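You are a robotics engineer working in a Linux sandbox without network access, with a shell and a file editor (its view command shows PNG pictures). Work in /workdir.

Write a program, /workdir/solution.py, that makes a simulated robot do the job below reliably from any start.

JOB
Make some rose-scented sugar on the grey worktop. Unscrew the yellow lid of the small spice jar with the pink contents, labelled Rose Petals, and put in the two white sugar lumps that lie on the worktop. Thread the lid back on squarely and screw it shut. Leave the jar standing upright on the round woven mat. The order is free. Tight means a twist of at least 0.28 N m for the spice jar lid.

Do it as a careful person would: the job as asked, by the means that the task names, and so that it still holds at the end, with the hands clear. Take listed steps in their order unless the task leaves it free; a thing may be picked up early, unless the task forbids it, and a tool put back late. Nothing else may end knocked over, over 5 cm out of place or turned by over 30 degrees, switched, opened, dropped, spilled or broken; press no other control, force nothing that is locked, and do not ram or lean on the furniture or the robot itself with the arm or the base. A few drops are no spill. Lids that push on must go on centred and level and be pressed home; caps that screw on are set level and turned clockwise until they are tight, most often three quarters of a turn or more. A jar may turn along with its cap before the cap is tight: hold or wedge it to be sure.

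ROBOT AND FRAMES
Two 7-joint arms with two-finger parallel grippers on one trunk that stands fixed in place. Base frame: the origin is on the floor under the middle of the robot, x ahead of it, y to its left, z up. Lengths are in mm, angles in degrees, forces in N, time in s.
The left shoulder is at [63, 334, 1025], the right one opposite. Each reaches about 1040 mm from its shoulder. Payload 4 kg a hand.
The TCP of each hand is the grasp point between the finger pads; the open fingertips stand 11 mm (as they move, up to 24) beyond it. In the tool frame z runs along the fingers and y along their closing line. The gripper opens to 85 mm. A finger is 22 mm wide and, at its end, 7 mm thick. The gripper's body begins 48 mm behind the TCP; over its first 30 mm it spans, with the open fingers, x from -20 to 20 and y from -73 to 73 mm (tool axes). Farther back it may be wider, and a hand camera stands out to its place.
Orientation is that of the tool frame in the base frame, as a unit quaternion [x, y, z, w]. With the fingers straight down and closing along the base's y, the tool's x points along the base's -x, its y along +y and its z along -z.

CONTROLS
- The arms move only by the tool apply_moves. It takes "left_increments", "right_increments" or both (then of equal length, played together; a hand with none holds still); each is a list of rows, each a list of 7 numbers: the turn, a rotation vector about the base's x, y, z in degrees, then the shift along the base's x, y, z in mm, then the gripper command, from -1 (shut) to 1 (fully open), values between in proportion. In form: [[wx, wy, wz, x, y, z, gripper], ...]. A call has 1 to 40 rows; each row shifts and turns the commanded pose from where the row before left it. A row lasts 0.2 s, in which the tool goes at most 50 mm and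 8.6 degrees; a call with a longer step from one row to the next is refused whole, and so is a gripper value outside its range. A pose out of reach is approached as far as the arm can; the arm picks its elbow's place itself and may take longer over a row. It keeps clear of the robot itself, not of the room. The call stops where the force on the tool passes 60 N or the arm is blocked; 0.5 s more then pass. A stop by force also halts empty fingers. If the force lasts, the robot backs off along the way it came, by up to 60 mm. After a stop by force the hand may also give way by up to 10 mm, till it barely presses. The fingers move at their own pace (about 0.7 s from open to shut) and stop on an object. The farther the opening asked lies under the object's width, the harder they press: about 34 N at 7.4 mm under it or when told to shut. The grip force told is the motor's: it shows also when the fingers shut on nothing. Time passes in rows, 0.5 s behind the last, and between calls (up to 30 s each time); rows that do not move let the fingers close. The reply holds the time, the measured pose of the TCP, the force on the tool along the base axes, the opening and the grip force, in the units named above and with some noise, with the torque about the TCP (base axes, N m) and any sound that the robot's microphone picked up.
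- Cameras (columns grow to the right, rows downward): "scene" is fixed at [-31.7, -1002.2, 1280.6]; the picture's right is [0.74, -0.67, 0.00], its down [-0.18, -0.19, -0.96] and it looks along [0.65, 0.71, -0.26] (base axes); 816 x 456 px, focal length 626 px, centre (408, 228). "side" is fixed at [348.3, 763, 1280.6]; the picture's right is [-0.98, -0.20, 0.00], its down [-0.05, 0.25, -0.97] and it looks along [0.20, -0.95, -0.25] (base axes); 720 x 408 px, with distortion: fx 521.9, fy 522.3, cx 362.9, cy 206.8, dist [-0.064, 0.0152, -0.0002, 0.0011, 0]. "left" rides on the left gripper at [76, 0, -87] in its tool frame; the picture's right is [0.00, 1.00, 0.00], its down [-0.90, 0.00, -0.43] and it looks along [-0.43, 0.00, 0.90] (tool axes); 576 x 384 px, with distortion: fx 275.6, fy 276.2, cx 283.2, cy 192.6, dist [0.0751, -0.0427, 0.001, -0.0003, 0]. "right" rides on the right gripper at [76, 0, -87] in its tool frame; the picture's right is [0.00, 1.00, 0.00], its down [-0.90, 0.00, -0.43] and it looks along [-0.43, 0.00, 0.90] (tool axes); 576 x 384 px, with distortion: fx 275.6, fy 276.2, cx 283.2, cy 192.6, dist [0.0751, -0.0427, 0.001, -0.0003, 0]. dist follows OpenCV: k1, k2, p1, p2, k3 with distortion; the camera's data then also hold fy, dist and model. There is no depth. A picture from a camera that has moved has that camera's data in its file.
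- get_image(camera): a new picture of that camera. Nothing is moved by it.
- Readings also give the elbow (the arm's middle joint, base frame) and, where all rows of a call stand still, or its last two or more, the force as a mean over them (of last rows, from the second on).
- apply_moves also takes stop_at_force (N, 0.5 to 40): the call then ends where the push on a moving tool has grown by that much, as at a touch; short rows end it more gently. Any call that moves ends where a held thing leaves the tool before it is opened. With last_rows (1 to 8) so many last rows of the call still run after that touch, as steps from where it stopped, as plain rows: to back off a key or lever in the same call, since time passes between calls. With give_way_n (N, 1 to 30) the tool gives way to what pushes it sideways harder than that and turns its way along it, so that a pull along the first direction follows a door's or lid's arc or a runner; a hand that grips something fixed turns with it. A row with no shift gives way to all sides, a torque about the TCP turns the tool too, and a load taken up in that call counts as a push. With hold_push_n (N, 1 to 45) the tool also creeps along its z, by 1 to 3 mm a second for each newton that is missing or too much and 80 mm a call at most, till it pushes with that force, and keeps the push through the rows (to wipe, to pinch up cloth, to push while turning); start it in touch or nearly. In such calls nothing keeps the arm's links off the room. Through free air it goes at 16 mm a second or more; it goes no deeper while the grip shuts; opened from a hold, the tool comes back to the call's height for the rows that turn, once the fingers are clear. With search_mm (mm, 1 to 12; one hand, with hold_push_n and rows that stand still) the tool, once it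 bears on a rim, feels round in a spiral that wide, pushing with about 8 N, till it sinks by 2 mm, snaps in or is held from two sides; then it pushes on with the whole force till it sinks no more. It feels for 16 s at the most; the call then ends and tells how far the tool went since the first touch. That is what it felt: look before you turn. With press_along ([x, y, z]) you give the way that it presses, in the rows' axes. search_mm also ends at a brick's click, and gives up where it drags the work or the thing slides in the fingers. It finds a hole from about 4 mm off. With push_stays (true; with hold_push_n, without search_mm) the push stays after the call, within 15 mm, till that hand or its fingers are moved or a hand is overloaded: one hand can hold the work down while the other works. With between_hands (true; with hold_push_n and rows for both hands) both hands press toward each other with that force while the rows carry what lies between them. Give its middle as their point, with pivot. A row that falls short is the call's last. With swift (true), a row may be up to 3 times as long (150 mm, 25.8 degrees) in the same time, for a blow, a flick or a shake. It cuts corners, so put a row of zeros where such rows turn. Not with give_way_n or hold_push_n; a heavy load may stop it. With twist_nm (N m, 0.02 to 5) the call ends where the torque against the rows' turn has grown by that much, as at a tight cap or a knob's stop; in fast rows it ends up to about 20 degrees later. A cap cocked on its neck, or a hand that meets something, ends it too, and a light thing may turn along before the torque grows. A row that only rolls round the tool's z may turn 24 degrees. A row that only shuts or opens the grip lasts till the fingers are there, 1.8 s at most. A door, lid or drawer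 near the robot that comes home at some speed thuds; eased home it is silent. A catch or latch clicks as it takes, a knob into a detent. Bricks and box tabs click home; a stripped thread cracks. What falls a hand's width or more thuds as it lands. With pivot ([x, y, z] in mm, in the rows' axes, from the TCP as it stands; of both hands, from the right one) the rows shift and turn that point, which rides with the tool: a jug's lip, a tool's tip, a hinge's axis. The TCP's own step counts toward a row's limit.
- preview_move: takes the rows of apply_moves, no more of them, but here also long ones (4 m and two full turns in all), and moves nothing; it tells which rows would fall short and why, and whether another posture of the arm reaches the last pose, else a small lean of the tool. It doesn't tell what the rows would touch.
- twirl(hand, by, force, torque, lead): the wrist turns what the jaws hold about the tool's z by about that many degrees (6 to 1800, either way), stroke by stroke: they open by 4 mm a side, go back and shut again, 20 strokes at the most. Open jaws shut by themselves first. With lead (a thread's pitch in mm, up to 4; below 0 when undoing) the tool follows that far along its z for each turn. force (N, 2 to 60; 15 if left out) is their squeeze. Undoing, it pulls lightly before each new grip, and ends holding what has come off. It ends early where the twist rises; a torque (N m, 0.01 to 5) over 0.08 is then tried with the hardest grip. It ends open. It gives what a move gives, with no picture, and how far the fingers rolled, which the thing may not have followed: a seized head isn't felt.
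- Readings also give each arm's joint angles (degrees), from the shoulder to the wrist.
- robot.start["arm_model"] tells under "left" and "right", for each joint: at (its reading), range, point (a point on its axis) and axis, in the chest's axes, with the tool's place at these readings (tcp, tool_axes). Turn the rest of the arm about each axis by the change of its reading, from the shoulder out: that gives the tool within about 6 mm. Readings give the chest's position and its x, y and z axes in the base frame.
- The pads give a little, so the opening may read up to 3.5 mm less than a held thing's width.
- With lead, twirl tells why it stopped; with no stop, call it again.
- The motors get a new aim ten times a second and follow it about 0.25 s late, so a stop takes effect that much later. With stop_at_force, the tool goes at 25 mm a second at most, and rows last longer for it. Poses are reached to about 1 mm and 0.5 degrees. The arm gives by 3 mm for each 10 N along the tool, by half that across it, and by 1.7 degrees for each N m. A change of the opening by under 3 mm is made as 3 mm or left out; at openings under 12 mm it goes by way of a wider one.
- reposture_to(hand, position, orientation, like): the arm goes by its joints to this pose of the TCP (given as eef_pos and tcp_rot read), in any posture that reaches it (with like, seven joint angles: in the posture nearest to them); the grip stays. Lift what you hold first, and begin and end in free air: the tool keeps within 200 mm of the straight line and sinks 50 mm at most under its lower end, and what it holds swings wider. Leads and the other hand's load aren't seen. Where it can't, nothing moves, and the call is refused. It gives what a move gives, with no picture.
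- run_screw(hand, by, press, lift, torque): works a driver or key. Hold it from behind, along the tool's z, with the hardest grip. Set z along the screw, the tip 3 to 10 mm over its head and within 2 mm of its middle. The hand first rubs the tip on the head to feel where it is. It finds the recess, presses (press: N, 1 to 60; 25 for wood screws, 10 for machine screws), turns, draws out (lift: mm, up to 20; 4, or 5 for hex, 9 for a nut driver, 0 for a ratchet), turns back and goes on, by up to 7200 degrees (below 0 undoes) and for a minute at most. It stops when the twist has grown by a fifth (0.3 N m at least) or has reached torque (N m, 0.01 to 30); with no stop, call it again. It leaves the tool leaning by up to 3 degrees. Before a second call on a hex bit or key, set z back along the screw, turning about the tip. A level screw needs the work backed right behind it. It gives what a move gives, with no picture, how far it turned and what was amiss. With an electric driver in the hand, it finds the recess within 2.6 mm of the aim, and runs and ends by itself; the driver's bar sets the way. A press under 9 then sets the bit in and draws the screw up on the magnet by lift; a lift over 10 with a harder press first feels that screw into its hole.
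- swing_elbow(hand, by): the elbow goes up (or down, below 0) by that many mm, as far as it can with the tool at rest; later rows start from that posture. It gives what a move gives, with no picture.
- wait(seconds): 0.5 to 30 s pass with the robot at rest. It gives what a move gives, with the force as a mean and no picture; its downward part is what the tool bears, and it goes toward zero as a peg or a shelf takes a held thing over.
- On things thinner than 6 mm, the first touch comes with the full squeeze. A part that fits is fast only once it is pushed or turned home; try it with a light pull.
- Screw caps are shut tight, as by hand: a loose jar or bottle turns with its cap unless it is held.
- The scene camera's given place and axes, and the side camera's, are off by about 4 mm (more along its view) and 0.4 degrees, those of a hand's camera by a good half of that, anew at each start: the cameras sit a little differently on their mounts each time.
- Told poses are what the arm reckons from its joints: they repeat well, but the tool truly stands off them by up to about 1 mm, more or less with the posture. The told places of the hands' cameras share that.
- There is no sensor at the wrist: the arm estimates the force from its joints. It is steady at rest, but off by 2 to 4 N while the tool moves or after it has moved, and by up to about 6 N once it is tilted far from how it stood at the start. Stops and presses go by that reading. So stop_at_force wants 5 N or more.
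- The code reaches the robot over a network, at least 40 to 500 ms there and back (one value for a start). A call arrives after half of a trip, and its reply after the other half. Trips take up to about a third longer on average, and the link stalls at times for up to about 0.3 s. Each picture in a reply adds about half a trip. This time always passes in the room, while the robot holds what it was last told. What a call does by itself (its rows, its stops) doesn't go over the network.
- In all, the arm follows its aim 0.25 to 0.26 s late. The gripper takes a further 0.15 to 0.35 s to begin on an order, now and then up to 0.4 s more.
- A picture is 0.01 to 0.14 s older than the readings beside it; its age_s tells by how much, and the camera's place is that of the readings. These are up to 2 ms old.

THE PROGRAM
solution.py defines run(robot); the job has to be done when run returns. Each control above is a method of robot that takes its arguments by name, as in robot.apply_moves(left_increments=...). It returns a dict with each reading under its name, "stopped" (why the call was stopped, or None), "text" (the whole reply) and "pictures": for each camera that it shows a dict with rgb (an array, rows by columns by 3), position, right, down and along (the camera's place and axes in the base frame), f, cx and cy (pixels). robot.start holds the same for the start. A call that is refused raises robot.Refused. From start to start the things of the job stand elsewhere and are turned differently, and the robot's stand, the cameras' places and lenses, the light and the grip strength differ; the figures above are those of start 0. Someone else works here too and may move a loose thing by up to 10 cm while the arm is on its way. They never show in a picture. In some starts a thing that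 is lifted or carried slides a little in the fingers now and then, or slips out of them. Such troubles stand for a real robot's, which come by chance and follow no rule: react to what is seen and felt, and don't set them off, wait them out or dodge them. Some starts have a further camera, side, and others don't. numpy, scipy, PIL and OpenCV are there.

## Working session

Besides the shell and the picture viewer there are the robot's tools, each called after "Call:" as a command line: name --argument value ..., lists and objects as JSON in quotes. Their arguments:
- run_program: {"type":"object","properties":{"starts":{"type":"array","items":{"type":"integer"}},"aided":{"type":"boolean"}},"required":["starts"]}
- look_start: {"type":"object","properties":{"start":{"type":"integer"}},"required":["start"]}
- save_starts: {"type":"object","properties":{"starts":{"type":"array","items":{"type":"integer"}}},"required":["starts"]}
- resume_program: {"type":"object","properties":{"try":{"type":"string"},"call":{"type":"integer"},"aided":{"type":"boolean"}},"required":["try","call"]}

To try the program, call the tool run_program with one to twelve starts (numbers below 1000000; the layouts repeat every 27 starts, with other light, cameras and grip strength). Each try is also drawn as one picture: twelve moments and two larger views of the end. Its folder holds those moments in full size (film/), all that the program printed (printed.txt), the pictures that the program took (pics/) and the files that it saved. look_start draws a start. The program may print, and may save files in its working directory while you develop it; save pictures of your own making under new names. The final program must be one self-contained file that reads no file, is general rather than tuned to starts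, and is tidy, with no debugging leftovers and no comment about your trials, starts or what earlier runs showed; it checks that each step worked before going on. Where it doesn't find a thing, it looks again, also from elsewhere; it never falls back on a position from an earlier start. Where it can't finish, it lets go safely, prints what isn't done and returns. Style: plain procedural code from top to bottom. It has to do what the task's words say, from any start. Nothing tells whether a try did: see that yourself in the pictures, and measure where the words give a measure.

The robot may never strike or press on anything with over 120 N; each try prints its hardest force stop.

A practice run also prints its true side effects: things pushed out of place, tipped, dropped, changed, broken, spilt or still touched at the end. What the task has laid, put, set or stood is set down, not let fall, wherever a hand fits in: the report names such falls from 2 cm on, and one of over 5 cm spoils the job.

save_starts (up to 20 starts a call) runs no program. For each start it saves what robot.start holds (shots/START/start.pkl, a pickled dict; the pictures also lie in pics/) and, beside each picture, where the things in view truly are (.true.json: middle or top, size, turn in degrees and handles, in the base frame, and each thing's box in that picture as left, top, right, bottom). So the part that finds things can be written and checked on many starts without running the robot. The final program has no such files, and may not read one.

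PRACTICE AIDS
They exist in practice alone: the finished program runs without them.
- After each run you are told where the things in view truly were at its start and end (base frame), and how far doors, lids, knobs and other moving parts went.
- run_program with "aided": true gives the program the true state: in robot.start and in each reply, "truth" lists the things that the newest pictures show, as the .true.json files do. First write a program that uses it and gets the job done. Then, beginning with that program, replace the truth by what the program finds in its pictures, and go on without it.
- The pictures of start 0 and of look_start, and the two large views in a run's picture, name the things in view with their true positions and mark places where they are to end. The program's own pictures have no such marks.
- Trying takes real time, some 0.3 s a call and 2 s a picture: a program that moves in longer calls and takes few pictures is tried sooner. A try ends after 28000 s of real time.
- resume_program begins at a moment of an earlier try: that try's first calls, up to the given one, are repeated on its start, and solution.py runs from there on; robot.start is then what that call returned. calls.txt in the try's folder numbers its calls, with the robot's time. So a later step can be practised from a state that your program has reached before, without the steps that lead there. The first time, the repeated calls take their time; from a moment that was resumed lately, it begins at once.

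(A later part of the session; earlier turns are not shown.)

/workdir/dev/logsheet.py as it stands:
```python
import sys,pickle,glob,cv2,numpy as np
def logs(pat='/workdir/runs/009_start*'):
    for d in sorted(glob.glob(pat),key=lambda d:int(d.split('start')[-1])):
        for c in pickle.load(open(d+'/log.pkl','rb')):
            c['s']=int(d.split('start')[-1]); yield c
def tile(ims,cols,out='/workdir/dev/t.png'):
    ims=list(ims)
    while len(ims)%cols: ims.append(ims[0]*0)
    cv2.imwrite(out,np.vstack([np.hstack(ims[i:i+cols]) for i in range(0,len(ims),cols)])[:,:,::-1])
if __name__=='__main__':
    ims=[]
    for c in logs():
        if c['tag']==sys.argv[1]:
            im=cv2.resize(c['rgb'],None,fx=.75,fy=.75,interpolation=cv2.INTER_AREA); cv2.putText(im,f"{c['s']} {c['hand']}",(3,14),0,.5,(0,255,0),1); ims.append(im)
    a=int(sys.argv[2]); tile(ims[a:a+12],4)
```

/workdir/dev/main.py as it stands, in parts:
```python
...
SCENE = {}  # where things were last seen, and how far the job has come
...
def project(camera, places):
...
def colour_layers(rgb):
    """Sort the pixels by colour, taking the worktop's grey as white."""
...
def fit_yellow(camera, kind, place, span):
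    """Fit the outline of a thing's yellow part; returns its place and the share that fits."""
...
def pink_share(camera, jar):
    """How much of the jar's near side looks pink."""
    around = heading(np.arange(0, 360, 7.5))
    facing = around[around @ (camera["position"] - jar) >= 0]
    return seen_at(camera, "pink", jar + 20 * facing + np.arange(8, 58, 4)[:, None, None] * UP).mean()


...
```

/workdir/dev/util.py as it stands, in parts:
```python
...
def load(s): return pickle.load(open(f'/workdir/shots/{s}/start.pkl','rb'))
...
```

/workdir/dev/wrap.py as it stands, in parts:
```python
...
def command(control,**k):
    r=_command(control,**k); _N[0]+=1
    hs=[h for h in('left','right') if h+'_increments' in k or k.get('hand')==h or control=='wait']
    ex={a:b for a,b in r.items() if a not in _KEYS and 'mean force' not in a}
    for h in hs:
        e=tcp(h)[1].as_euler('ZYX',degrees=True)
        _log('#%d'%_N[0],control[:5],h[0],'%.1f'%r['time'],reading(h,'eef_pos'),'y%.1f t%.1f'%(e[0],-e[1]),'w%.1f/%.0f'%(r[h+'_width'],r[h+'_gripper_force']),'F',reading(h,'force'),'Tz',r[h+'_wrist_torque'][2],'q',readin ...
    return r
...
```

```bash
cd /workdir; grep -v -e TRUTH -e fit_yellow runs/010_start5/trace.txt | sed 's/  */ /g' | cut -c1-190 | sed -n '1,400p' | grep -v -e "look" -e "home_in" | head -190
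```

```text
#1 repos r 9.3 [ 600.2 -380.2 1229.7] y-7.7 t55.0 w85.1/0 F [ 0. -1.2 -1. ] Tz 0.25 q [ 9 -4 11 100 10 29 -12] 
#2 repos l 17.6 [ 599.8 380.2 1230.3] y7.8 t54.9 w85.1/0 F [ 0.9 -1.7 1.3] Tz 0.29 q [ 6 -3 9 100 10 29 -11] 
> survey (2) t=18
 #3 apply l 18.6 [ 600. 379.9 1229.5] y8.1 t55.3 w85.1/0 F [ 1.7 -1.4 0.9] Tz 0.2 q [ 6 -4 9 101 10 28 -12] {"left joints allow a turn about the tool's z of": [190.0, -160.0]}
 #5 apply r 19.9 [ 600. -380.1 1229.9] y-8.1 t54.9 w85.1/0 F [ 0.5 -0.4 0.6] Tz 0.11 q [ 8 -3 10 100 12 29 -13] {"right joints allow a turn about the tool's z of": [160.0, -190.0]}
 < find_mat ((cam4, cam6)) = [738. -20. 890.]
 < find_lumps (cam4, [827.5 412.2 890. ], 500) = ()
 < find_yellow (cam4, shut jar, [827.5 412.2 890. ], 550) = None
 < find_lumps (cam6, [ 825.8 -411.9 890. ], 500) = ()
 < find_yellow (cam6, shut jar, [ 825.8 -411.9 890. ], 550) = [ 708.8 -458.9 890. ]
 #7 apply l 23.0 [ 429.8 299.9 1180.5] y-0.0 t33.9 w85.1/0 F [1.6 0.8 1.6] Tz -0.09 q [ 6 -16 -2 104 5 58 -9] {"left joints allow a turn about the tool's z of": [250.0, -240.0]}
 #9 apply r 25.5 [ 429.7 -299.8 1180.8] y-0.3 t34.3 w85.1/0 F [1.3 0.2 1. ] Tz 0.01 q [ 13 -16 3 105 7 58 -12] {"right joints allow a turn about the tool's z of": [240.0, -250.0]}
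 < find_mat ((cam4, cam6, cam8, cam10)) = [730. -20. 890.]
 < find_lumps (cam8, [504.1 301.3 890. ], 500) = ((0.27, [468.3 127.2 890. ], 66))
 < find_lumps (cam10, [ 506.7 -295.4 890. ], 500) = ((0.30, [ 448.8 -374.9 890. ], 78))
SCENE {'mat': '[730. -20. 890.]', 'jar kind': 'shut jar', 'not lumps': '()', 'jar': '[ 708.8 -458.9 890. ]', 'lumps': '([ 448.8 -374.9 890. ], [468.3 127.2 890. ])'}
> bring_jar (work_spot) t=26
 #11 apply l 28.3 [ 399.7 450.2 1179.7] y14.9 t29.8 w85.1/0 F [0.7 1. 0.2] Tz -0.08 q [ 0 -16 15 102 4 63 1] {"left joints allow a turn about the tool's z of": [240.0, -250.0]}
 #12 apply r 30.8 [ 628.4 -443.3 1112.8] y-11.4 t35.9 w85.1/0 F [ 0.7 -0.9 0.6] Tz -0.04 q [ 3 13 18 91 -8 41 7] {"right joints allow a turn about the tool's z of": [220.0, -180.0]}
 < find_yellow (cam13, shut jar, [ 708.8 -458.9 890. ]) = [ 708.8 -458.1 890. ]
 < work_spot () = [590. -92. 890.]
 #14 apply r 33.0 [ 698.5 -455.5 1042.9] y-11.2 t10.7 w64.4/0 F [ 0.2 -0.7 0. ] Tz 0.03 q [ -6 42 15 48 -11 81 5] {"right joints allow a turn about the tool's z of": [190.0, -180.0]}
 < find_yellow (cam15, shut jar, [ 708.8 -458.1 890. ]) = [ 709.2 -457.6 890. ]
 #16 apply r 36.1 [ 706.4 -457.3 991.7] y-11.2 t10.8 w64.4/0 F [ 0.6 -0.1 0.5] Tz 0.15 q [ -5 43 14 54 -11 73 6] {"right joints allow a turn about the tool's z of": [200.0, -190.0]}
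 #17 apply r 37.7 [ 706.4 -457.1 991.9] y-10.8 t10.8 w42.0/38 F [1. 0.3 0.7] Tz 0.1 q [ -5 43 14 54 -11 73 6] {"right joints allow a turn about the tool's z of": [200.0, -190.0]}
 < work_spot () = [590. -92. 890.]
 > carry_jar (right, [ 709.2 -457.6 890. ], [590. -92. 890.], 10.79) t=38
 < low_way ([ 709.2 -457.6 890. ], [590. -92. 890.]) = ([590. -92. 890.])
 #18 apply r 38.8 [ 706.3 -456.9 1018.4] y-11.3 t10.7 w42.0/38 F [ 0.4 -0.9 -1.1] Tz 0.07 q [ -6 43 14 49 -11 78 5] {"right joints allow a turn about the tool's z of": [200.0, -190.0]}
 #19 apply r 42.6 [ 588. -93. 1016.5] y24.5 t10.8 w42.0/37 F [ 0.6 -0.2 -0.9] Tz 0.12 q [26 30 3 72 -2 67 2] {"right joints allow a turn about the tool's z of": [210.0, -210.0]}
 < carry_jar = True
 < find_mat ((cam20)) = None
 > put_down (right, 26) t=43
 #21 apply r 45.0 [588.2 -93. 991.9] y24.5 t10.8 w42.0/38 F [ 0.6 -0.8 1.6] Tz 0.16 q [26 31 3 75 -2 63 2] STOP stopped in row 2 (right hand): the force on the tool changed by as much as was
 #22 apply r 46.4 [588.3 -93. 991.9] y24.5 t10.8 w64.0/0 F [ 1. -0.8 1.3] Tz 0.17 q [26 31 3 75 -2 63 2] {"right joints allow a turn about the tool's z of": [210.0, -210.0]}
 #23 apply r 48.0 [ 583.3 -95. 1040.1] y24.5 t10.8 w64.0/0 F [ 1.8 -0.4 -0.3] Tz 0.01 q [26 29 3 70 -2 70 2] {"right joints allow a turn about the tool's z of": [200.0, -200.0]}
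 #24 apply r 50.0 [ 515.5 -125.7 1112.8] y24.1 t36.0 w84.7/0 F [ 0.8 -0.7 -0.2] Tz -0.03 q [ 26 2 2 103 0 39 0] {"right joints allow a turn about the tool's z of": [170.0, -170.0]}
 < find_yellow (cam25, shut jar, [590.6 -91.9 890. ]) = [590.8 -92.5 890. ]
 < work_spot () = [590. -92. 890.]
> open_jar () t=50
 #26 apply r 53.1 [ 399.8 -449.3 1180.4] y-14.9 t30.4 w84.7/0 F [ 0.9 -0.1 0.3] Tz -0.05 q [ 9 -17 21 103 8 63 -4] {"right joints allow a turn about the tool's z of": [190.0, -240.0]}
 > hold_jar (left) t=53
 #27 apply l 57.1 [ 546.8 -58. 1030.6] y-37.8 t75.7 w85.1/0 F [ 2.3 -0.8 -0.7] Tz -0.4 q [ 14 33 -32 128 -9 -54 21] {"left joints allow a turn about the tool's z of": [350.0, -350.0]}
 < find_yellow (cam28, shut jar, [590.8 -92.5 890. ]) = [589.3 -90.2 890. ]
 #29 apply l 59.2 [567.8 -73.3 979. ] y-38.5 t76.2 w85.1/0 F [ 3.4 -0.3 0.4] Tz -0.5 q [ 17 43 -30 125 -6 -61 22] {"left joints allow a turn about the tool's z of": [330.0, -320.0]}
 #30 apply l 61.7 [583.1 -85.3 944. ] y-38.5 t76.2 w85.1/0 F [2.1 0.2 0.7] Tz -0.44 q [ 18 49 -28 121 -4 -64 22] {"left joints allow a turn about the tool's z of": [310.0, -310.0]}
 #31 apply l 63.1 [583. -85.3 944. ] y-38.5 t76.2 w56.4/0 F [2.1 0.2 0.7] Tz -0.44 q [ 18 49 -28 122 -4 -64 22] {"left joints allow a turn about the tool's z of": [310.0, -310.0]}
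 #32 apply l 65.0 [583. -85. 944.1] y-38.9 t76.1 w48.1/38 F [ 2.5 0.4 -0.4] Tz -0.46 q [ 19 49 -28 122 -5 -64 23] {"left joints allow a turn about the tool's z of": [310.0, -310.0]}
 > grip_lid (right, shut jar) t=65
 #33 apply r 68.0 [ 589.7 -90.4 1032.3] y24.1 t-0.2 w60.0/0 F [ 0.4 -1.2 1.5] Tz -0.06 q [25 40 2 52 -1 89 0] {"right joints allow a turn about the tool's z of": [190.0, -190.0]}
 < find_yellow (cam34, shut jar, [589.3 -90.2 890. ]) = [591.1 -91.5 890. ]
 #35 apply r 70.7 [590.6 -91.3 993. ] y24.1 t-0.2 w60.0/0 F [0.3 0.2 1.2] Tz -0.02 q [25 40 2 58 -1 82 1] {"right joints allow a turn about the tool's z of": [200.0, -190.0]}
 #36 apply r 72.6 [590.6 -91.4 994.4] y24.5 t0.1 w42.0/38 F [0.1 0.5 3.9] Tz -0.04 q [25 40 2 58 -1 82 1] {"right joints allow a turn about the tool's z of": [200.0, -190.0]}
 > unscrew (right) t=73
 #37 twirl r 99.2 [ 589.6 -92. 1003.8] y-155.8 t-0.1 w42.0/38 F [ 1.7 0. -0.6] Tz -0.27 q [ 8 45 -40 56 27 87 165] STOP it has come off its thread and is still held {'fingers rolled': -360.0
 #38 apply r 101.4 [ 589.3 -91.3 1038.7] y-155.6 t-0.1 w42.0/38 F [ 0.5 -0.6 -0.3] Tz -0.15 q [ 9 44 -40 50 26 93 166] {"right joints allow a turn about the tool's z of": [360.0, -10.0]}
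 #39 apply r 106.7 [ 589.3 -91.5 1039.1] y38.5 t0.3 w42.0/38 F [ 0.1 -0.5 1.1] Tz -0.16 q [22 39 -5 52 4 89 12] {"right joints allow a turn about the tool's z of": [210.0, -180.0]}
 > lay_lid_aside (right) t=107
 < lid_spot (right) = [ 538. -232. 890.]
 #40 apply r 108.9 [ 538.1 -232.6 1038.2] y11.5 t-0.1 w42.0/38 F [0.3 0. 0.1] Tz 0.18 q [12 25 1 75 -1 80 1] {"right joints allow a turn about the tool's z of": [220.0, -220.0]}
 > put_down (right, 124.10) t=109
 #41 apply r 110.9 [ 538.5 -232.2 934.7] y11.5 t-0.0 w42.0/38 F [ 0.2 -1.3 -0.6] Tz 0.03 q [12 30 0 88 0 62 0] {"right joints allow a turn about the tool's z of": [230.0, -230.0]}
 #42 apply r 112.7 [ 538.2 -231.8 916.6] y11.5 t0.1 w42.0/37 F [-0.7 -0.5 0. ] Tz -0.14 q [12 31 0 89 0 60 0] STOP stopped in row 1 (right hand): the force on the tool changed by as much as 
 #43 apply r 114.3 [ 538.2 -231.8 916.6] y11.5 t-0.0 w64.0/0 F [-0.7 -0.6 -0.4] Tz -0.15 q [12 31 0 89 0 60 0] {"right joints allow a turn about the tool's z of": [230.0, -230.0]}
 #44 apply r 116.5 [ 537.7 -232.2 1040. ] y11.5 t-0.0 w64.0/0 F [-0.2 -0.6 -0.4] Tz -0.1 q [12 25 0 75 0 80 0] {"right joints allow a turn about the tool's z of": [220.0, -220.0]}
 #45 apply l 118.2 [582.9 -85.4 944.2] y-38.4 t76.2 w85.1/0 F [ 1.6 0. -1. ] Tz -0.24 q [ 19 49 -28 122 -5 -64 22] {"left joints allow a turn about the tool's z of": [310.0, -310.0]}
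 #46 apply l 120.2 [ 538.8 -50.3 1039.9] y-38.3 t76.2 w85.1/0 F [ 3.2 -0.2 -0.3] Tz -0.61 q [ 15 30 -32 130 -10 -54 20] {"left joints allow a turn about the tool's z of": [350.0, -350.0]}
> add_lumps () t=120
 > pick_lump ([ 448.8 -374.9 890. ]) t=120
 < plan_lump_grip (cam, [ 448.8 -374.9 890. ], 0) = (right, [ 448.8 -374.9 920.5 -0. 0. ])
 #47 apply l 123.9 [ 399.3 450.2 1180.9] y15.0 t30.1 w85.1/0 F [ 1.2 -0.5 0. ] Tz 0.12 q [ -6 -16 11 102 2 63 3] {"left joints allow a turn about the tool's z of": [240.0, -250.0]}
 #48 apply r 126.0 [ 448.8 -375.2 1059.5] y-6.7 t0.1 w84.7/0 F [ 1.1 0.2 -0.5] Tz 0.03 q [-1 11 7 91 -1 77 2] {"right joints allow a turn about the tool's z of": [180.0, -180.0]}
 < find_lumps (cam49, [ 448.8 -374.9 890. ], 180) = ((0.32, [ 448.4 -374.7 890. ], 78))
 < plan_lump_grip (cam, [ 448.4 -374.7 890. ], 78) = (right, [ 448.4 -374.7 920.5 -12. 0. ])
 #50 apply r 127.8 [ 449.1 -374.7 1055.1] y-9.3 t-0.3 w40.5/0 F [ 0.6 -0.3 -0.2] Tz 0.09 q [ 0 12 8 92 -2 77 -1] {"right joints allow a turn about the tool's z of": [180.0, -180.0]}
 #51 apply r 129.8 [ 448.7 -374.8 962.1] y-11.9 t-0.0 w40.5/0 F [ 0.5 -0.9 0.6] Tz -0.02 q [ -1 16 8 104 -3 60 -2] {"right joints allow a turn about the tool's z of": [240.0, -250.0]}
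 < find_lumps (cam52, [ 448.4 -374.7 890. ], 58) = ((0.25, [ 449.1 -374.2 890. ], 78))
 #53 apply r 132.6 [ 448.7 -374.7 921.2] y-11.9 t-0.0 w40.5/0 F [ 0.6 -0.4 -0.4] Tz 0.0 q [ -1 20 7 108 -3 53 -2] {"right joints allow a turn about the tool's z of": [240.0, -250.0]}
 #54 apply r 133.6 [ 449.1 -373.5 920.3] y-11.9 t-0.1 w40.5/0 F [ 0.5 -0.5 -0.5] Tz 0.08 q [ 0 20 8 108 -3 53 -2] {"right joints allow a turn about the tool's z of": [240.0, -250.0]}
 #55 apply r 135.2 [ 449.4 -373.5 920.6] y-11.9 t0.2 w16.7/38 F [-0.4 -0.6 0.7] Tz 0.05 q [ 0 20 8 108 -3 52 -3] {"right joints allow a turn about the tool's z of": [240.0, -250.0]}
 < pick_lump = (right, 0.00)
 > drop_lump (right, 0.00) t=135
 #56 apply r 137.2 [ 449.1 -373.4 1040.5] y-11.9 t-0.0 w16.7/38 F [-0.1 -0.1 0. ] Tz 0.01 q [ 0 12 8 94 -2 74 -3] {"right joints allow a turn about the tool's z of": [180.0, -190.0]}
 #57 apply r 140.2 [ 577.3 -98.1 1055.1] y23.9 t0.1 w16.7/38 F [ 0.8 -1.7 -0.2] Tz -0.05 q [22 37 -4 53 3 90 -2] {"right joints allow a turn about the tool's z of": [190.0, -190.0]}
 < find_yellow (cam58, open jar, [591.1 -91.5 890. ]) = None
 < lid_spot (right) = [ 538. -232. 890.]
 #59 apply r 142.7 [ 537.9 -232.1 1050.7] y11.9 t-0.0 w16.7/38 F [ 0.4 -1.1 0.4] Tz 0.04 q [11 25 -1 74 1 82 0] {"right joints allow a turn about the tool's z of": [220.0, -220.0]}
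 > put_down (right, 130) t=143
 #60 apply r 144.8 [ 539. -232.2 940.2] y11.9 t-0.0 w16.7/37 F [-0.1 -0.2 0.8] Tz 0.14 q [11 30 -2 87 1 63 0] {"right joints allow a turn about the tool's z of": [230.0, -230.0]}
 #61 apply r 146.1 [ 538.7 -232.2 935.2] y11.9 t-0.0 w16.7/38 F [-0.2 0. 1.1] Tz 0.12 q [11 30 -2 88 1 62 0] STOP stopped in row 1 (right hand): the force on the tool changed by as much as w
 #62 apply r 147.5 [ 538.7 -232.2 935.2] y11.9 t-0.0 w38.4/0 F [-0.2 0. 0.8] Tz 0.12 q [11 30 -2 88 1 62 0] {"right joints allow a turn about the tool's z of": [230.0, -230.0]}
 #63 apply r 149.5 [ 538.4 -231.5 1039.8] y11.9 t-0.0 w38.4/0 F [ 0.5 -0.9 0.6] Tz -0.03 q [11 25 -2 75 1 80 0] {"right joints allow a turn about the tool's z of": [220.0, -220.0]}
 < drop_lump = False
 > pick_lump ([468.3 127.2 890. ]) t=150
 < plan_lump_grip (cam, [468.3 127.2 890. ], 0) = (right, [468.3 127.2 920.5 0. 0. ])
 #64 apply r 152.3 [ 468.6 126.7 1059.9] y48.2 t-0.1 w85.1/0 F [ 0.1 -0.3 -0.1] Tz 0.04 q [ 45 47 -11 34 8 100 -3] {"right joints allow a turn about the tool's z of": [180.0, -190.0]}
 < find_lumps (cam65, [468.3 127.2 890. ], 180) = ((0.27, [470.8 124.9 890. ], 60))
 < plan_lump_grip (cam, [470.8 124.9 890. ], 60) = (right, [472.6 123.8 920.4 150. 6. ])
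 #66 apply r 155.3 [ 475.9 121.7 1054.6] y98.8 t3.2 w40.5/0 F [ 1. -0.1 -1.8] Tz -0.07 q [ 39 46 -21 39 12 96 46] {"right joints allow a turn about the tool's z of": [240.0, -140.0]}
 #67 apply r 157.9 [476.4 121.9 962.3] y150.2 t5.8 w40.5/0 F [ 0.2 -0.4 -0.3] Tz -0.02 q [ 33 51 -31 49 18 86 94] {"right joints allow a turn about the tool's z of": [290.0, -90.0]}
 < find_lumps (cam68, [470.8 124.9 890. ], 58) = ((0.34, [467.3 126. 890. ], 66))
 #69 apply r 160.7 [469. 124.8 920.3] y150.2 t6.1 w40.5/0 F [-1.2 0.8 0.5] Tz 0.13 q [ 33 52 -31 55 18 79 93] {"right joints allow a turn about the tool's z of": [300.0, -90.0]}
 #70 apply r 162.3 [469. 124.8 920.6] y150.2 t6.1 w17.3/38 F [-1.3 0.6 0.8] Tz 0.13 q [ 33 52 -31 55 18 79 93] {"right joints allow a turn about the tool's z of": [300.0, -90.0]}
 < pick_lump = (right, 6.00)
 > drop_lump (right, 6.00) t=162
 #71 apply r 164.4 [ 469. 124.7 1040.3] y150.1 t6.2 w17.3/38 F [0.3 0.3 0.3] Tz -0.09 q [ 36 50 -31 36 17 99 95] {"right joints allow a turn about the tool's z of": [290.0, -90.0]}
 #72 apply r 168.8 [ 576.2 -98.7 1054.4] y24.0 t5.8 w17.3/38 F [-0.4 -0.4 -0.9] Tz 0.09 q [22 32 -5 62 2 80 -2] {"right joints allow a turn about the tool's z of": [190.0, -200.0]}
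 < find_yellow (cam73, open jar, [591.1 -91.5 890. ]) = [590.9 -92. 890. ]
 #74 apply r 170.8 [ 589. -92.9 1024.7] y24.5 t5.9 w17.3/38 F [-0.7 -0.2 0.6] Tz 0.15 q [22 34 -5 63 3 76 -1] {"right joints allow a turn about the tool's z of": [190.0, -200.0]}
 #75 apply r 171.9 [ 588.8 -93.1 1018.6] y23.9 t5.9 w17.3/37 F [-0.1 -1.2 -0.4] Tz 0.12 q [22 34 -4 64 3 75 -2] {"right joints allow a turn about the tool's z of": [190.0, -200.0]}
 #76 apply r 173.2 [ 588.4 -92.2 1007.1] y24.0 t6.4 w17.3/38 F [-0.6 -0.7 0.4] Tz 0.02 q [22 34 -5 66 3 73 -2] {"right joints allow a turn about the tool's z of": [200.0, -200.0]}
 #77 apply r 174.6 [ 588.5 -92.2 1007.2] y23.9 t6.0 w27.9/0 F [-0.4 -0.1 -0.4] Tz 0.0 q [21 35 -5 66 2 74 -2] {"right joints allow a turn about the tool's z of": [200.0, -200.0], 'heard': 't
 #78 apply r 176.2 [ 586.9 -93.2 1040.3] y23.9 t6.0 w27.9/0 F [-0.4 -0.7 0. ] Tz -0.09 q [21 34 -5 61 2 79 -2] {"right joints allow a turn about the tool's z of": [190.0, -200.0]}
 < drop_lump = True
 #79 apply r 179.2 [ 399.5 -449.9 1179.4] y-14.4 t30.2 w85.1/0 F [ 0.4 -0.4 0.3] Tz 0.13 q [ 0 -16 15 103 4 63 0] {"right joints allow a turn about the tool's z of": [250.0, -240.0]}
 > survey (1) t=179
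 #80 apply l 181.4 [ 600. 379.8 1230.1] y7.9 t55.1 w85.1/0 F [ 1.5 -0.8 0.6] Tz 0.11 q [ -3 -3 0 100 9 28 -11] {"left joints allow a turn about the tool's z of": [190.0, -170.0]}
 #82 apply r 184.1 [ 600.9 -380.3 1230.1] y-8.5 t54.8 w85.1/0 F [-0.6 -0.6 0.1] Tz 0.07 q [ 3 -3 5 100 10 29 -12] {"right joints allow a turn about the tool's z of": [160.0, -190.0]}
 < find_mat ((cam81, cam83)) = [738. -20. 890.]
 < find_lumps (cam81, [826.1 413.7 890. ], 500) = ()
 < find_yellow (cam81, open jar, [826.1 413.7 890. ], 550) = None
 < find_lumps (cam83, [ 826.1 -410.6 890. ], 500) = ()
 < find_yellow (cam83, open jar, [ 826.1 -410.6 890. ], 550) = None
 #84 apply l 187.1 [ 430.1 299.8 1180.3] y0.2 t33.9 w85.1/0 F [ 1.7 0.6 -0.4] Tz 0.05 q [ 2 -16 -4 104 3 58 -7] {"left joints allow a turn about the tool's z of": [250.0, -240.0]}
 #86 apply r 189.6 [ 430. -299.4 1179.8] y0.1 t34.2 w85.1/0 F [-0.8 -2.2 0.7] Tz 0.33 q [ 7 -16 -1 105 5 57 -9] {"right joints allow a turn about the tool's z of": [240.0, -250.0]}
 < find_mat ((cam81, cam83, cam85, cam87)) = [730. -20. 890.]
 < find_lumps (cam85, [504.4 300. 890. ], 500) = ()
 < find_yellow (cam85, open jar, [504.4 300. 890. ], 550) = None
 < find_lumps (cam87, [ 506.2 -296.9 890. ], 500) = ((0.15, [ 541. -232. 890.], 12))
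 < find_yellow (cam87, open jar, [ 506.2 -296.9 890. ], 550) = None
 #88 apply l 192.5 [ 519.8 130.3 1219.5] y-21.8 t46.0 w85.1/0 F [ 2.4 -0.1 0. ] Tz -0.28 q [ 11 -5 -12 96 0 42 -2] {"left joints allow a turn about the tool's z of": [180.0, -180.0]}
 #90 apply l 195.6 [ 399.7 450.4 1180.1] y14.6 t30.0 w85.1/0 F [ 1.3 0.2 -1.2] Tz 0.15 q [ -6 -16 12 102 2 63 3] {"left joints allow a turn about the tool's z of": [240.0, -250.0]}
 #91 apply r 197.8 [ 520.5 -130. 1220.6] y22.1 t45.8 w85.1/0 F [ 0.5 -0.8 -0.8] Tz 0.02 q [16 -4 -8 96 1 43 -2] {"right joints allow a turn about the tool's z of": [170.0, -180.0]}
 #93 apply r 200.9 [ 399.4 -450.6 1179.4] y-15.1 t30.1 w85.1/0 F [ 0.1 -0.4 -0.2] Tz 0.06 q [ 1 -16 16 102 5 63 0] {"right joints allow a turn about the tool's z of": [250.0, -240.0]}
 < find_mat ((cam81, cam83, cam85, cam87, cam89, cam92)) = [730. -20. 890.]
 < find_lumps (cam89, [665.2 72.9 890. ], 500) = ((0.15, [ 537.4 -241.5 890. ], 12))
 < find_yellow (cam89, open jar, [665.2 72.9 890. ], 550) = None
 < find_lumps (cam92, [664. -68.8 898. ], 500) = ((0.16, [ 539.1 -235.3 890. ], 12))
 < find_yellow (cam92, open jar, [664. -68.8 898. ], 550) = None
 #94 apply l 204.1 [ 399.9 149.4 1180.3] y-24.6 t29.7 w85.1/0 F [0.5 1.4 0.1] Tz -0.2 q [ 11 -11 -14 99 -3 62 0] {"left joints allow a turn about the tool's z of": [190.0, -240.0]}
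 #96 apply l 207.0 [ 399.6 450.6 1180.1] y14.5 t30.5 w85.1/0 F [ 0.8 -1.1 0. ] Tz 0.12 q [ -6 -16 12 103 2 63 3] {"left joints allow a turn about the tool's z of": [240.0, -250.0]}
 #97 apply r 209.6 [ 399.8 -149.7 1179.9] y24.6 t30.0 w85.1/0 F [-0.8 -0.7 -0.1] Tz 0.05 q [ 17 -12 -9 99 -1 62 -2] {"right joints allow a turn about the tool's z of": [240.0, -190.0]}
 #99 apply r 212.5 [ 399.8 -450.7 1179.8] y-14.6 t29.8 w85.1/0 F [-0.6 -0.4 -0.1] Tz 0.02 q [ 0 -16 15 102 4 63 1] {"right joints allow a turn about the tool's z of": [250.0, -240.0]}
 < find_mat ((cam81, cam83, cam85, cam87, cam89, cam92, cam95, cam98)) = [730. -20. 890.]
 < find_lumps (cam95, [447.6 128.2 890. ], 500) = ((0.14, [ 538.7 -242.1 890. ], 12))
 < find_yellow (cam95, open jar, [447.6 128.2 890. ], 550) = None
 < find_lumps (cam98, [ 448.2 -124.2 890. ], 500) = ((0.10, [ 541.6 -236.6 890. ], 12))
 < find_yellow (cam98, open jar, [ 448.2 -124.2 890. ], 550) = None
 #100 apply l 215.1 [ 520.4 559.7 1219.4] y25.3 t44.6 w85.1/0 F [1.9 0.4 0.1] Tz 0.2 q [-9 -3 18 94 -1 44 2] {"left joints allow a turn about the tool's z of": [170.0, -180.0]}
 #102 apply r 217.3 [ 520.5 -560.2 1219.4] y-25.5 t45.2 w85.1/0 F [-0.4 -1.2 0.2] Tz 0.04 q [-4 -4 23 95 -1 44 2] {"right joints allow a turn about the tool's z of": [180.0, -180.0]}
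 < find_mat ((cam81, cam83, cam85, cam87, cam89, cam92, cam95, cam98, cam101, cam103)) = [730. -20. 890.]
 < find_lumps (cam101, [653.6 621.6 890. ], 500) = ()
 < find_yellow (cam101, open jar, [653.6 621.6 890. ], 550) = None
 < find_lumps (cam103, [ 659.8 -619.9 890. ], 500) = ()
 < find_yellow (cam103, open jar, [ 659.8 -619.9 890. ], 550) = None
 #104 apply l 220.2 [ 379.2 560. 1180.3] y30.0 t28.4 w85.1/0 F [ 2.6 -0.1 0. ] Tz 0.28 q [-13 -10 21 97 2 64 4] {"left joints allow a turn about the tool's z of": [230.0, -190.0]}
 #106 apply r 222.4 [ 379.5 -560.6 1180.7] y-29.9 t28.2 w85.1/0 F [ 0.5 -0.8 1.1] Tz 0.06 q [ -8 -11 24 97 4 64 2] {"right joints allow a turn about the tool's z of": [180.0, -230.0]}
 < find_mat ((cam81, cam83, cam85, cam87, cam89, cam92, cam95, cam98, cam101, cam103, cam105, cam107)) = [730. -20. 890.]
 < find_lumps (cam105, [418.3 583.8 890. ], 500) = ()
 < find_yellow (cam105, open jar, [418.3 583.8 890. ], 550) = None
 < find_lumps (cam107, [ 418.7 -583.1 890. ], 500) = ()
 < find_yellow (cam107, open jar, [ 418.7 -583.1 890. ], 550) = None
> clear_hands () t=222
 #108 apply r 225.0 [ 399.9 -449. 1179.6] y-15.4 t30.0 w85.1/0 F [ 0.4 -0.5 0.3] Tz -0.09 q [ 1 -16 16 102 4 63 -1] {"right joints allow a turn about the tool's z of": [250.0, -240.0]}
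 #109 apply l 226.8 [ 399.9 450.3 1180.3] y15.0 t29.8 w85.1/0 F [1. 1.3 0.8] Tz 0.06 q [ -7 -15 11 102 2 63 2] {"left joints allow a turn about the tool's z of": [240.0, -250.0]}
```

View /workdir/runs/010_start5/film.png

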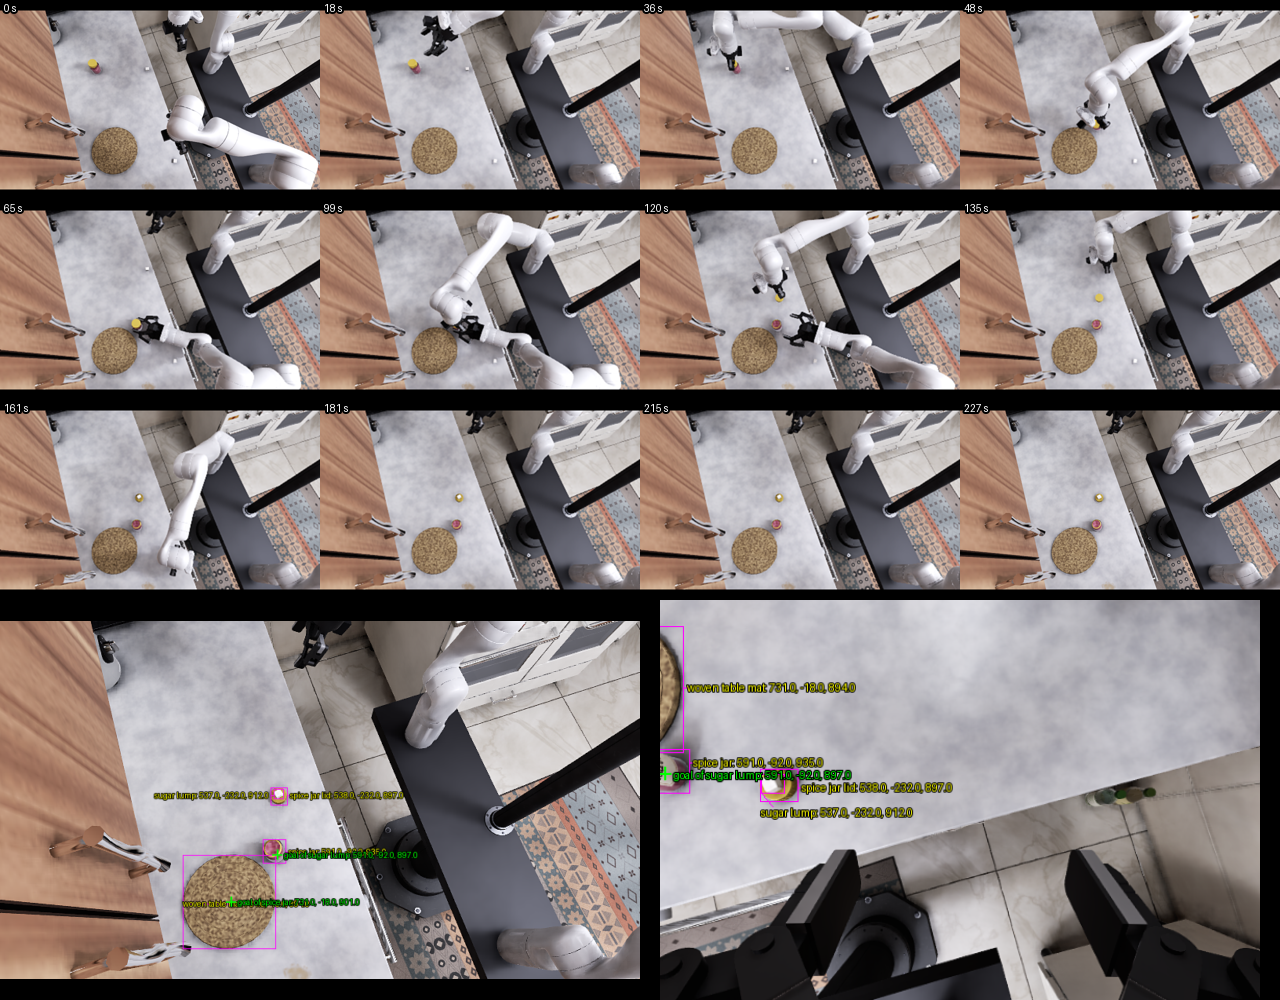

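```bash
cd /workdir/dev && cat > rep.py <<'E'
import pickle,glob,cv2,numpy as np,sys
import main as M
from logsheet import tile
np.set_printoptions(suppress=True,precision=2,linewidth=200)
def cams(run,ns=None,layers=True):
    d='/workdir/runs/'+run; out={}
    for c in pickle.load(open(d+'/cams.pkl','rb')):
        if 'scene' in c: M.SCENE.update(c['scene']); continue
        if ns is None or c['n'] in ns:
            c['rgb']=cv2.imread(f"{d}/pics/{c['n']:03d}_{c['hand']}.png")[:,:,::-1].copy()
            if layers: c.update(M.colour_layers(c['rgb']))
            out[c['n']]=c
    return out
def crop(c,P,mm=45,px=200,im=None):
    uv=M.project(c,np.array(P,float)); n=int(2*mm*c['f']/((np.array(P)-c['position'])@c['along']))
    o=cv2.resize(cv2.getRectSubPix(c['rgb'] if im is None else im,(n,n),tuple(uv)),(px,px),interpolation=cv2.INTER_CUBIC); cv2.putText(o,str(c['n']),(2,12),0,.45,(0,255,0),1); return o
if __name__=='__main__':
    C=cams(sys.argv[1],[int(x) for x in sys.argv[2:]] or None,False); n=len(C); cols=min(n,3) if n<=6 else 4 if n<=12 else 6; sc=min(1,3/cols); ims=[]
    for c in C.values():
        im=cv2.resize(c['rgb'],None,fx=sc,fy=sc,interpolation=cv2.INTER_AREA); cv2.putText(im,f"{c['n']} {c['hand']}",(3,14),0,.5,(0,255,0),1); ims.append(im)
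    tile(ims,cols)
E
python - <<'E'
from rep import *
C=cams('010_start5',[58,73,83,87,89,92,95,98]); P=[591,-92,950]
g=lambda a:np.dstack([np.clip(a*255,0,255).astype(np.uint8)]*3)
tile([crop(c,P) for c in C.values()]+[crop(c,P,im=g(c['warm']*1.5+.3)) for c in C.values()],8)
for c in C.values(): print(c['n'],M.fit_yellow(c,'open jar',np.array([591,-92,890.]),(5,5,0)),M.pink_share(c,np.array([591,-92,890.])))
E
python - <<'E'
s=open('wrap.py').read()
s=s.replace("and 'mean force' not in a}","and 'mean force' not in a and 'allow a turn' not in a}")
s=s.replace("('STOP '+r['stopped'])","('STOP '+r['stopped'].replace('the force on the tool changed by as much as was','TOUCH').replace('stopped in ',''))")
open('wrap.py','w').write(s)
E
cd ..; sed -n '/> seat_lid/,/< screw_tight/p' runs/010_start2/trace.txt | sed 's/  */ /g; s/{"[a-z]* joints allow.*//' | cut -c1-230; grep -h -e twirl -e heard runs/010_start13/trace.txt | sed 's/  */ /g; s/"[a-z]* joints allow[^]]*\]//'
```

```text
 > seat_lid (right) t=233
 #108 apply r 235.0 [ 502.2 -292.2 1044.3] y4.4 t0.4 w41.6/41 F [ 0.3 -0.6 -1.3] Tz -0.1 q [12 19 10 84 -4 77 3] 
 #109 apply r 237.2 [ 570.7 -161.4 1044.4] y18.3 t0.2 w41.6/41 F [-0.6 -0.1 -0.4] Tz -0.28 q [22 32 7 63 -4 85 3] 
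 TRUTH [(' jar', [591.0, -155.0, 943.0], -141.0, 0), (' mat', [593.0, -160.0, 894.0], -111.0, 0), ('lump', [590.0, -155.0, 909.0], -162.0, 0), ('lump', [585.0, -158.0, 924.0], -36.0, 0), (' lid', [571.0, -162.0, 1026.0], 40.0, 0)]
 #110 look right cal [ 74.4 0.9 -82.9]
 < fit_yellow (cam110, open jar, [ 525.5 -187.4 898. ], (5, 5, 0)) = ([ 517.4 -185.6 898. ], 0.15)
 < fit_yellow (cam110, open jar, [ 545.5 -175.4 898. ], (5, 5, 0)) = ([ 549.6 -173.7 898. ], 0.14)
 < fit_yellow (cam110, open jar, [ 591.5 -155.4 898. ], (5, 5, 0)) = ([ 590.6 -154.7 898. ], 1.00)
 < find_yellow (cam110, open jar, [ 591.5 -155.4 898. ]) = [ 590.6 -154.7 898. ]
 < fit_yellow (cam110, lid, [ 570.7 -161.4 1019.4], (6, 6, 0)) = ([ 571.4 -161. 1019.4], 0.77)
 #111 apply r 239.3 [ 590.3 -155.6 1023.8] y18.2 t-0.5 w41.6/42 F [ 0.2 -0.5 0.4] Tz 0.14 q [21 36 7 60 -4 85 3] 
 #112 apply r 240.4 [ 589.4 -155.1 1019.5] y18.2 t0.1 w41.6/42 F [1.3 0.1 0.6] Tz 0.21 q [22 36 7 62 -4 83 3] 
 #113 apply r 241.5 [ 590.4 -155.3 1020.2] y18.2 t0.1 w41.6/41 F [ 0.4 -0.9 -0.9] Tz 0.15 q [22 36 7 61 -4 83 3] 
 #114 apply r 243.2 [ 590.2 -155. 1004.6] y18.5 t0.2 w41.6/42 F [ 1.4 -1.3 5.4] Tz 0.15 q [21 36 7 64 -4 80 3] 
 < seat_lid = True
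 > screw_tight (right) t=243
 #115 twirl r 274.8 [ 590.5 -154.9 1001.8] y-10.9 t-0.2 w62.1/0 F [ 0.2 -0.5 0.5] Tz -0.03 q [ 22 36 9 64 -6 80 -25] STOP the twist at the wrist rose to the torque asked for {'fingers rolled': 244.0, 'strokes': 4}
 #116 apply r 276.3 [ 590.6 -154.9 1001.8] y-10.9 t-0.2 w50.0/0 F [ 0.2 -0.5 0.4] Tz -0.04 q [ 22 36 9 64 -6 80 -25] 
 #117 wait l 277.5 [ 586. -150.5 952.1] y-42.9 t76.0 w48.1/38 F [-0.2 1.5 1.9] Tz 0.32 q [ 10 60 -51 112 170 59 -133] 
 #117 wait r 277.5 [ 590.6 -154.9 1001.8] y-10.9 t-0.2 w50.0/0 F [ 0.2 -0.5 0.5] Tz -0.02 q [ 22 36 9 64 -6 80 -25] 
 #118 wait l 278.7 [ 586. -150.5 952.1] y-42.9 t76.0 w48.1/38 F [-0.2 1.5 1.9] Tz 0.32 q [ 10 60 -51 112 170 59 -133] 
 #118 wait r 278.7 [ 590.6 -154.9 1001.8] y-10.9 t-0.2 w50.0/0 F [ 0.2 -0.5 0.4] Tz -0.01 q [ 22 36 9 64 -6 80 -25] 
 < twist_between (right) = -0.16
 #119 apply r 280.7 [ 590.6 -154.8 1001.9] y-10.9 t-0.2 w42.1/41 F [ 0.3 -0.3 0.6] Tz -0.03 q [ 22 36 9 64 -6 80 -25] 
 #120 apply r 281.8 [ 590.3 -154.9 1001.9] y-12.4 t-0.2 w42.1/41 F [-0.6 -1.2 0.3] Tz 0.45 q [ 22 36 9 64 -6 80 -26] 
 #121 wait l 283.0 [ 585.8 -150.6 952.1] y-43.6 t76.0 w48.1/38 F [0.6 1.7 2.8] Tz -0.21 q [ 10 60 -51 112 171 58 -134] 
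 #121 wait r 283.0 [ 590.3 -154.9 1001.9] y-12.4 t-0.3 w42.1/42 F [-1. -1.2 0.5] Tz 0.46 q [ 22 36 9 64 -6 80 -26] 
 #122 wait l 284.2 [ 585.8 -150.5 952.1] y-43.6 t76.0 w48.1/38 F [0.7 1.7 2.7] Tz -0.21 q [ 10 60 -51 112 171 58 -134] 
 #122 wait r 284.2 [ 590.4 -154.9 1001.9] y-12.4 t-0.3 w42.1/42 F [-0.9 -1.1 0.4] Tz 0.46 q [ 22 36 9 64 -6 80 -26] 
 < twist_between (right) = 0.34
 < screw_tight = True
 #39 twirl r 103.1 [ 530.9 -148.4 1010.8] y-138.8 t-0.1 w42.0/33 F [-0.1 0.3 1.6] Tz -0.15 q [-10 40 -60 74 34 84 174] STOP it has come off its thread and is still held {'fingers rolled': -380.0, 'strokes': 3}
 #112 twirl r 251.8 [ 530.2 -148.1 1002.5] y-11.4 t-0.1 w62.4/0 F [0.7 1. 1. ] Tz 0.02 q [ 27 28 11 78 -6 74 -27] STOP the twist at the wrist rose to the torque asked for {'fingers rolled': 264.0, 'strokes': 4}[ WARN:0@0.268] global loadsave.cpp:275 findDecoder imread_('/workdir/runs/010_start5/pics/058_right.png'): can't open/read file: check file path/integrity
Traceback (most recent call last):
  File "<stdin>", line 2, in <module>
  File "/workdir/dev/rep.py", line 10, in cams
    c['rgb']=cv2.imread(f"{d}/pics/{c['n']:03d}_{c['hand']}.png")[:,:,::-1].copy()
             ~~~~~~~~~~~~~~~~~~~~~~~~~~~~~~~~~~~~~~~~~~~~~~~~~~~~^^^^^^^^^^
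TypeError: 'NoneType' object is not subscriptable
```

View /workdir/dev/t.png

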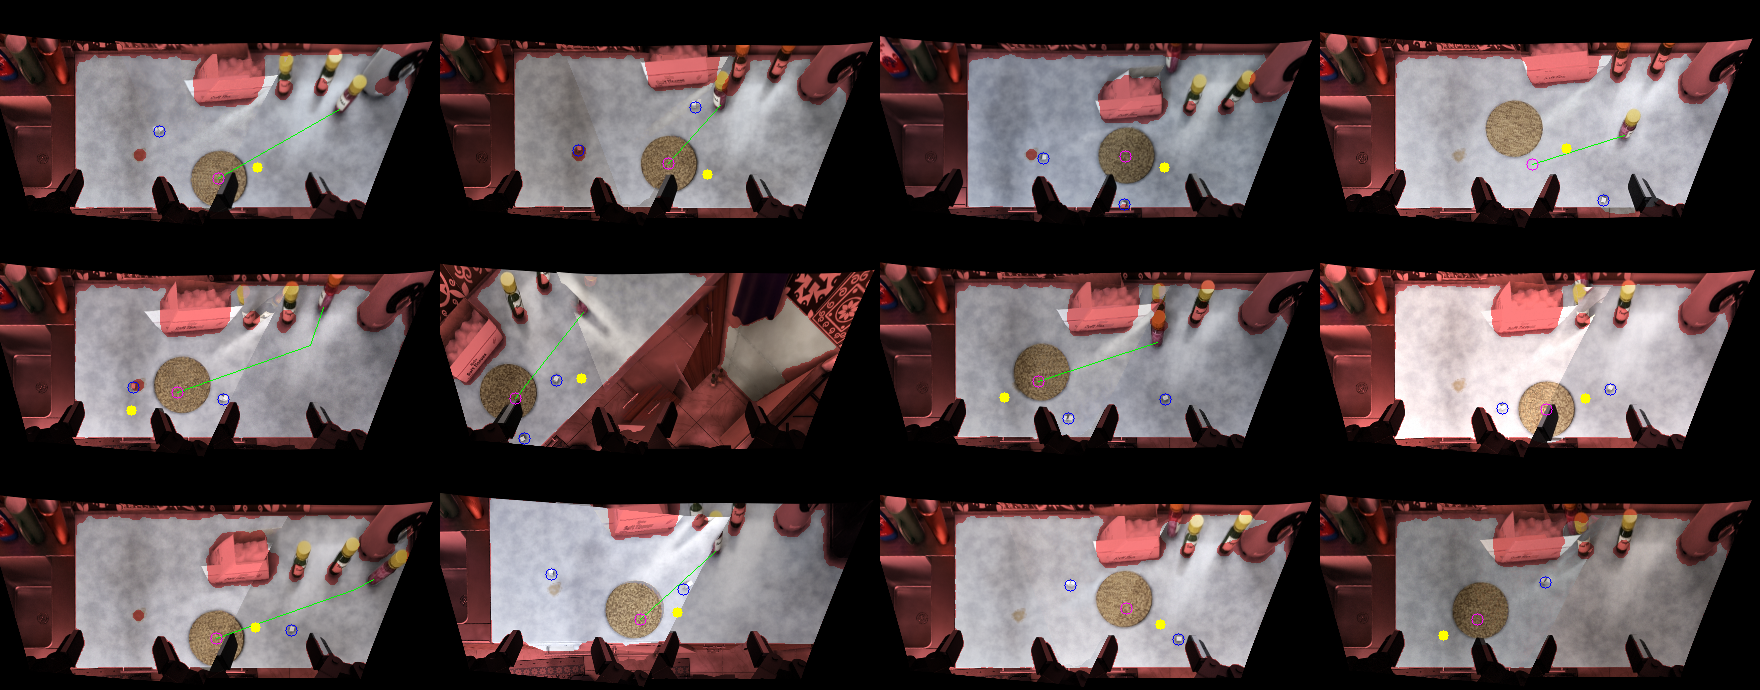

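```bash
cd /workdir; ls runs/010_start5/pics | grep png | tr '\n' ' '; grep -h -A2 "> hold_jar" runs/010_start{2,13}/trace.txt | grep apply | sed 's/  */ /g; s/{"[a-z]* joints allow.*//';  grep -h heard runs/010_start*/trace.txt | sed 's/.*heard//'
```

```text
000_left.png 000_right.png 000_scene.png 000_side.png 006_left.png 008_right.png 011_left.png 013_right.png 017_right.png 019_right.png 026_right.png 032_right.png 036_left.png 044_right.png 064_right.png 068_right.png 075_right.png 084_right.png 087_right.png 093_right.png 103_left.png 105_right.png 107_left.png 109_right.png 112_left.png 115_right.png 119_left.png 122_right.png 126_left.png 128_right.png 130_left.png 132_right.png  #28 apply l 61.7 [ 548.8 -116. 1038.8] y-42.9 t75.7 w85.3/0 F [1.5 0.6 2.3] Tz 0.23 q [-106 -38 -130 120 22 -52 -39] 
 #94 apply l 212.4 [ 546.1 -117.7 1038.9] y-42.0 t75.9 w85.3/0 F [1.9 1.5 1.7] Tz -0.04 q [ 5 44 -56 120 161 54 -135] 
 #29 apply l 60.9 [ 491.2 -108.2 1039.1] y-44.7 t75.9 w85.2/0 F [-3.3 0.2 -1.5] Tz 0.22 q [ 19 32 -35 129 -11 -54 22] 
 #92 apply l 192.0 [ 489.5 -107.7 1038.7] y-46.1 t75.8 w85.2/0 F [-2.2 -2.8 -2.4] Tz 0.52 q [-100 -36 -126 129 22 -57 -38] 
': 'thud'}
```

```bash
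cd /workdir/dev && python - <<'E'
s=open('rep.py').read()
s=s.replace("out={}\n","out={}; fs=iter(sorted(f for f in glob.glob(d+'/pics/*.png') if '/000_' not in f))\n")
s=s.replace("        if ns is None","        f=next(fs)\n        if ns is None").replace('''f"{d}/pics/{c['n']:03d}_{c['hand']}.png"''','f')
open('rep.py','w').write(s)
E
python - <<'E'
from rep import *
C=cams('010_start5',[58,73,83,87,89,92,95,98]); P=[591,-92,950]
g=lambda a:np.dstack([np.clip(a*255,0,255).astype(np.uint8)]*3)
tile([crop(c,P) for c in C.values()]+[crop(c,P,im=g(c['warm']*1.5+.3)) for c in C.values()],8)
for c in C.values(): print(c['n'],M.fit_yellow(c,'open jar',np.array([591,-92,890.]),(5,5,0)),M.pink_share(c,np.array([591,-92,890.])))
E
```

```text
58 (array([590.8, -91.8, 890. ]), np.float64(1.0)) 0.4903721
73 (array([590.88, -91.92, 890.  ]), np.float64(1.0)) 0.54546964
83 (array([596.98, -92.87, 890.  ]), np.float64(0.0)) 0.0
87 (array([589.95, -95.17, 890.  ]), np.float64(1.0)) 0.32449418
89 (array([589.75, -88.83, 890.  ]), np.float64(1.0)) 0.6970215
92 (array([592.17, -92.3 , 890.  ]), np.float64(1.0)) 0.2259584
95 (array([587.65, -88.13, 890.  ]), np.float64(0.7708333333333334)) 0.88686585
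98 (array([589.83, -93.05, 890.  ]), np.float64(1.0)) 0.43545923
```

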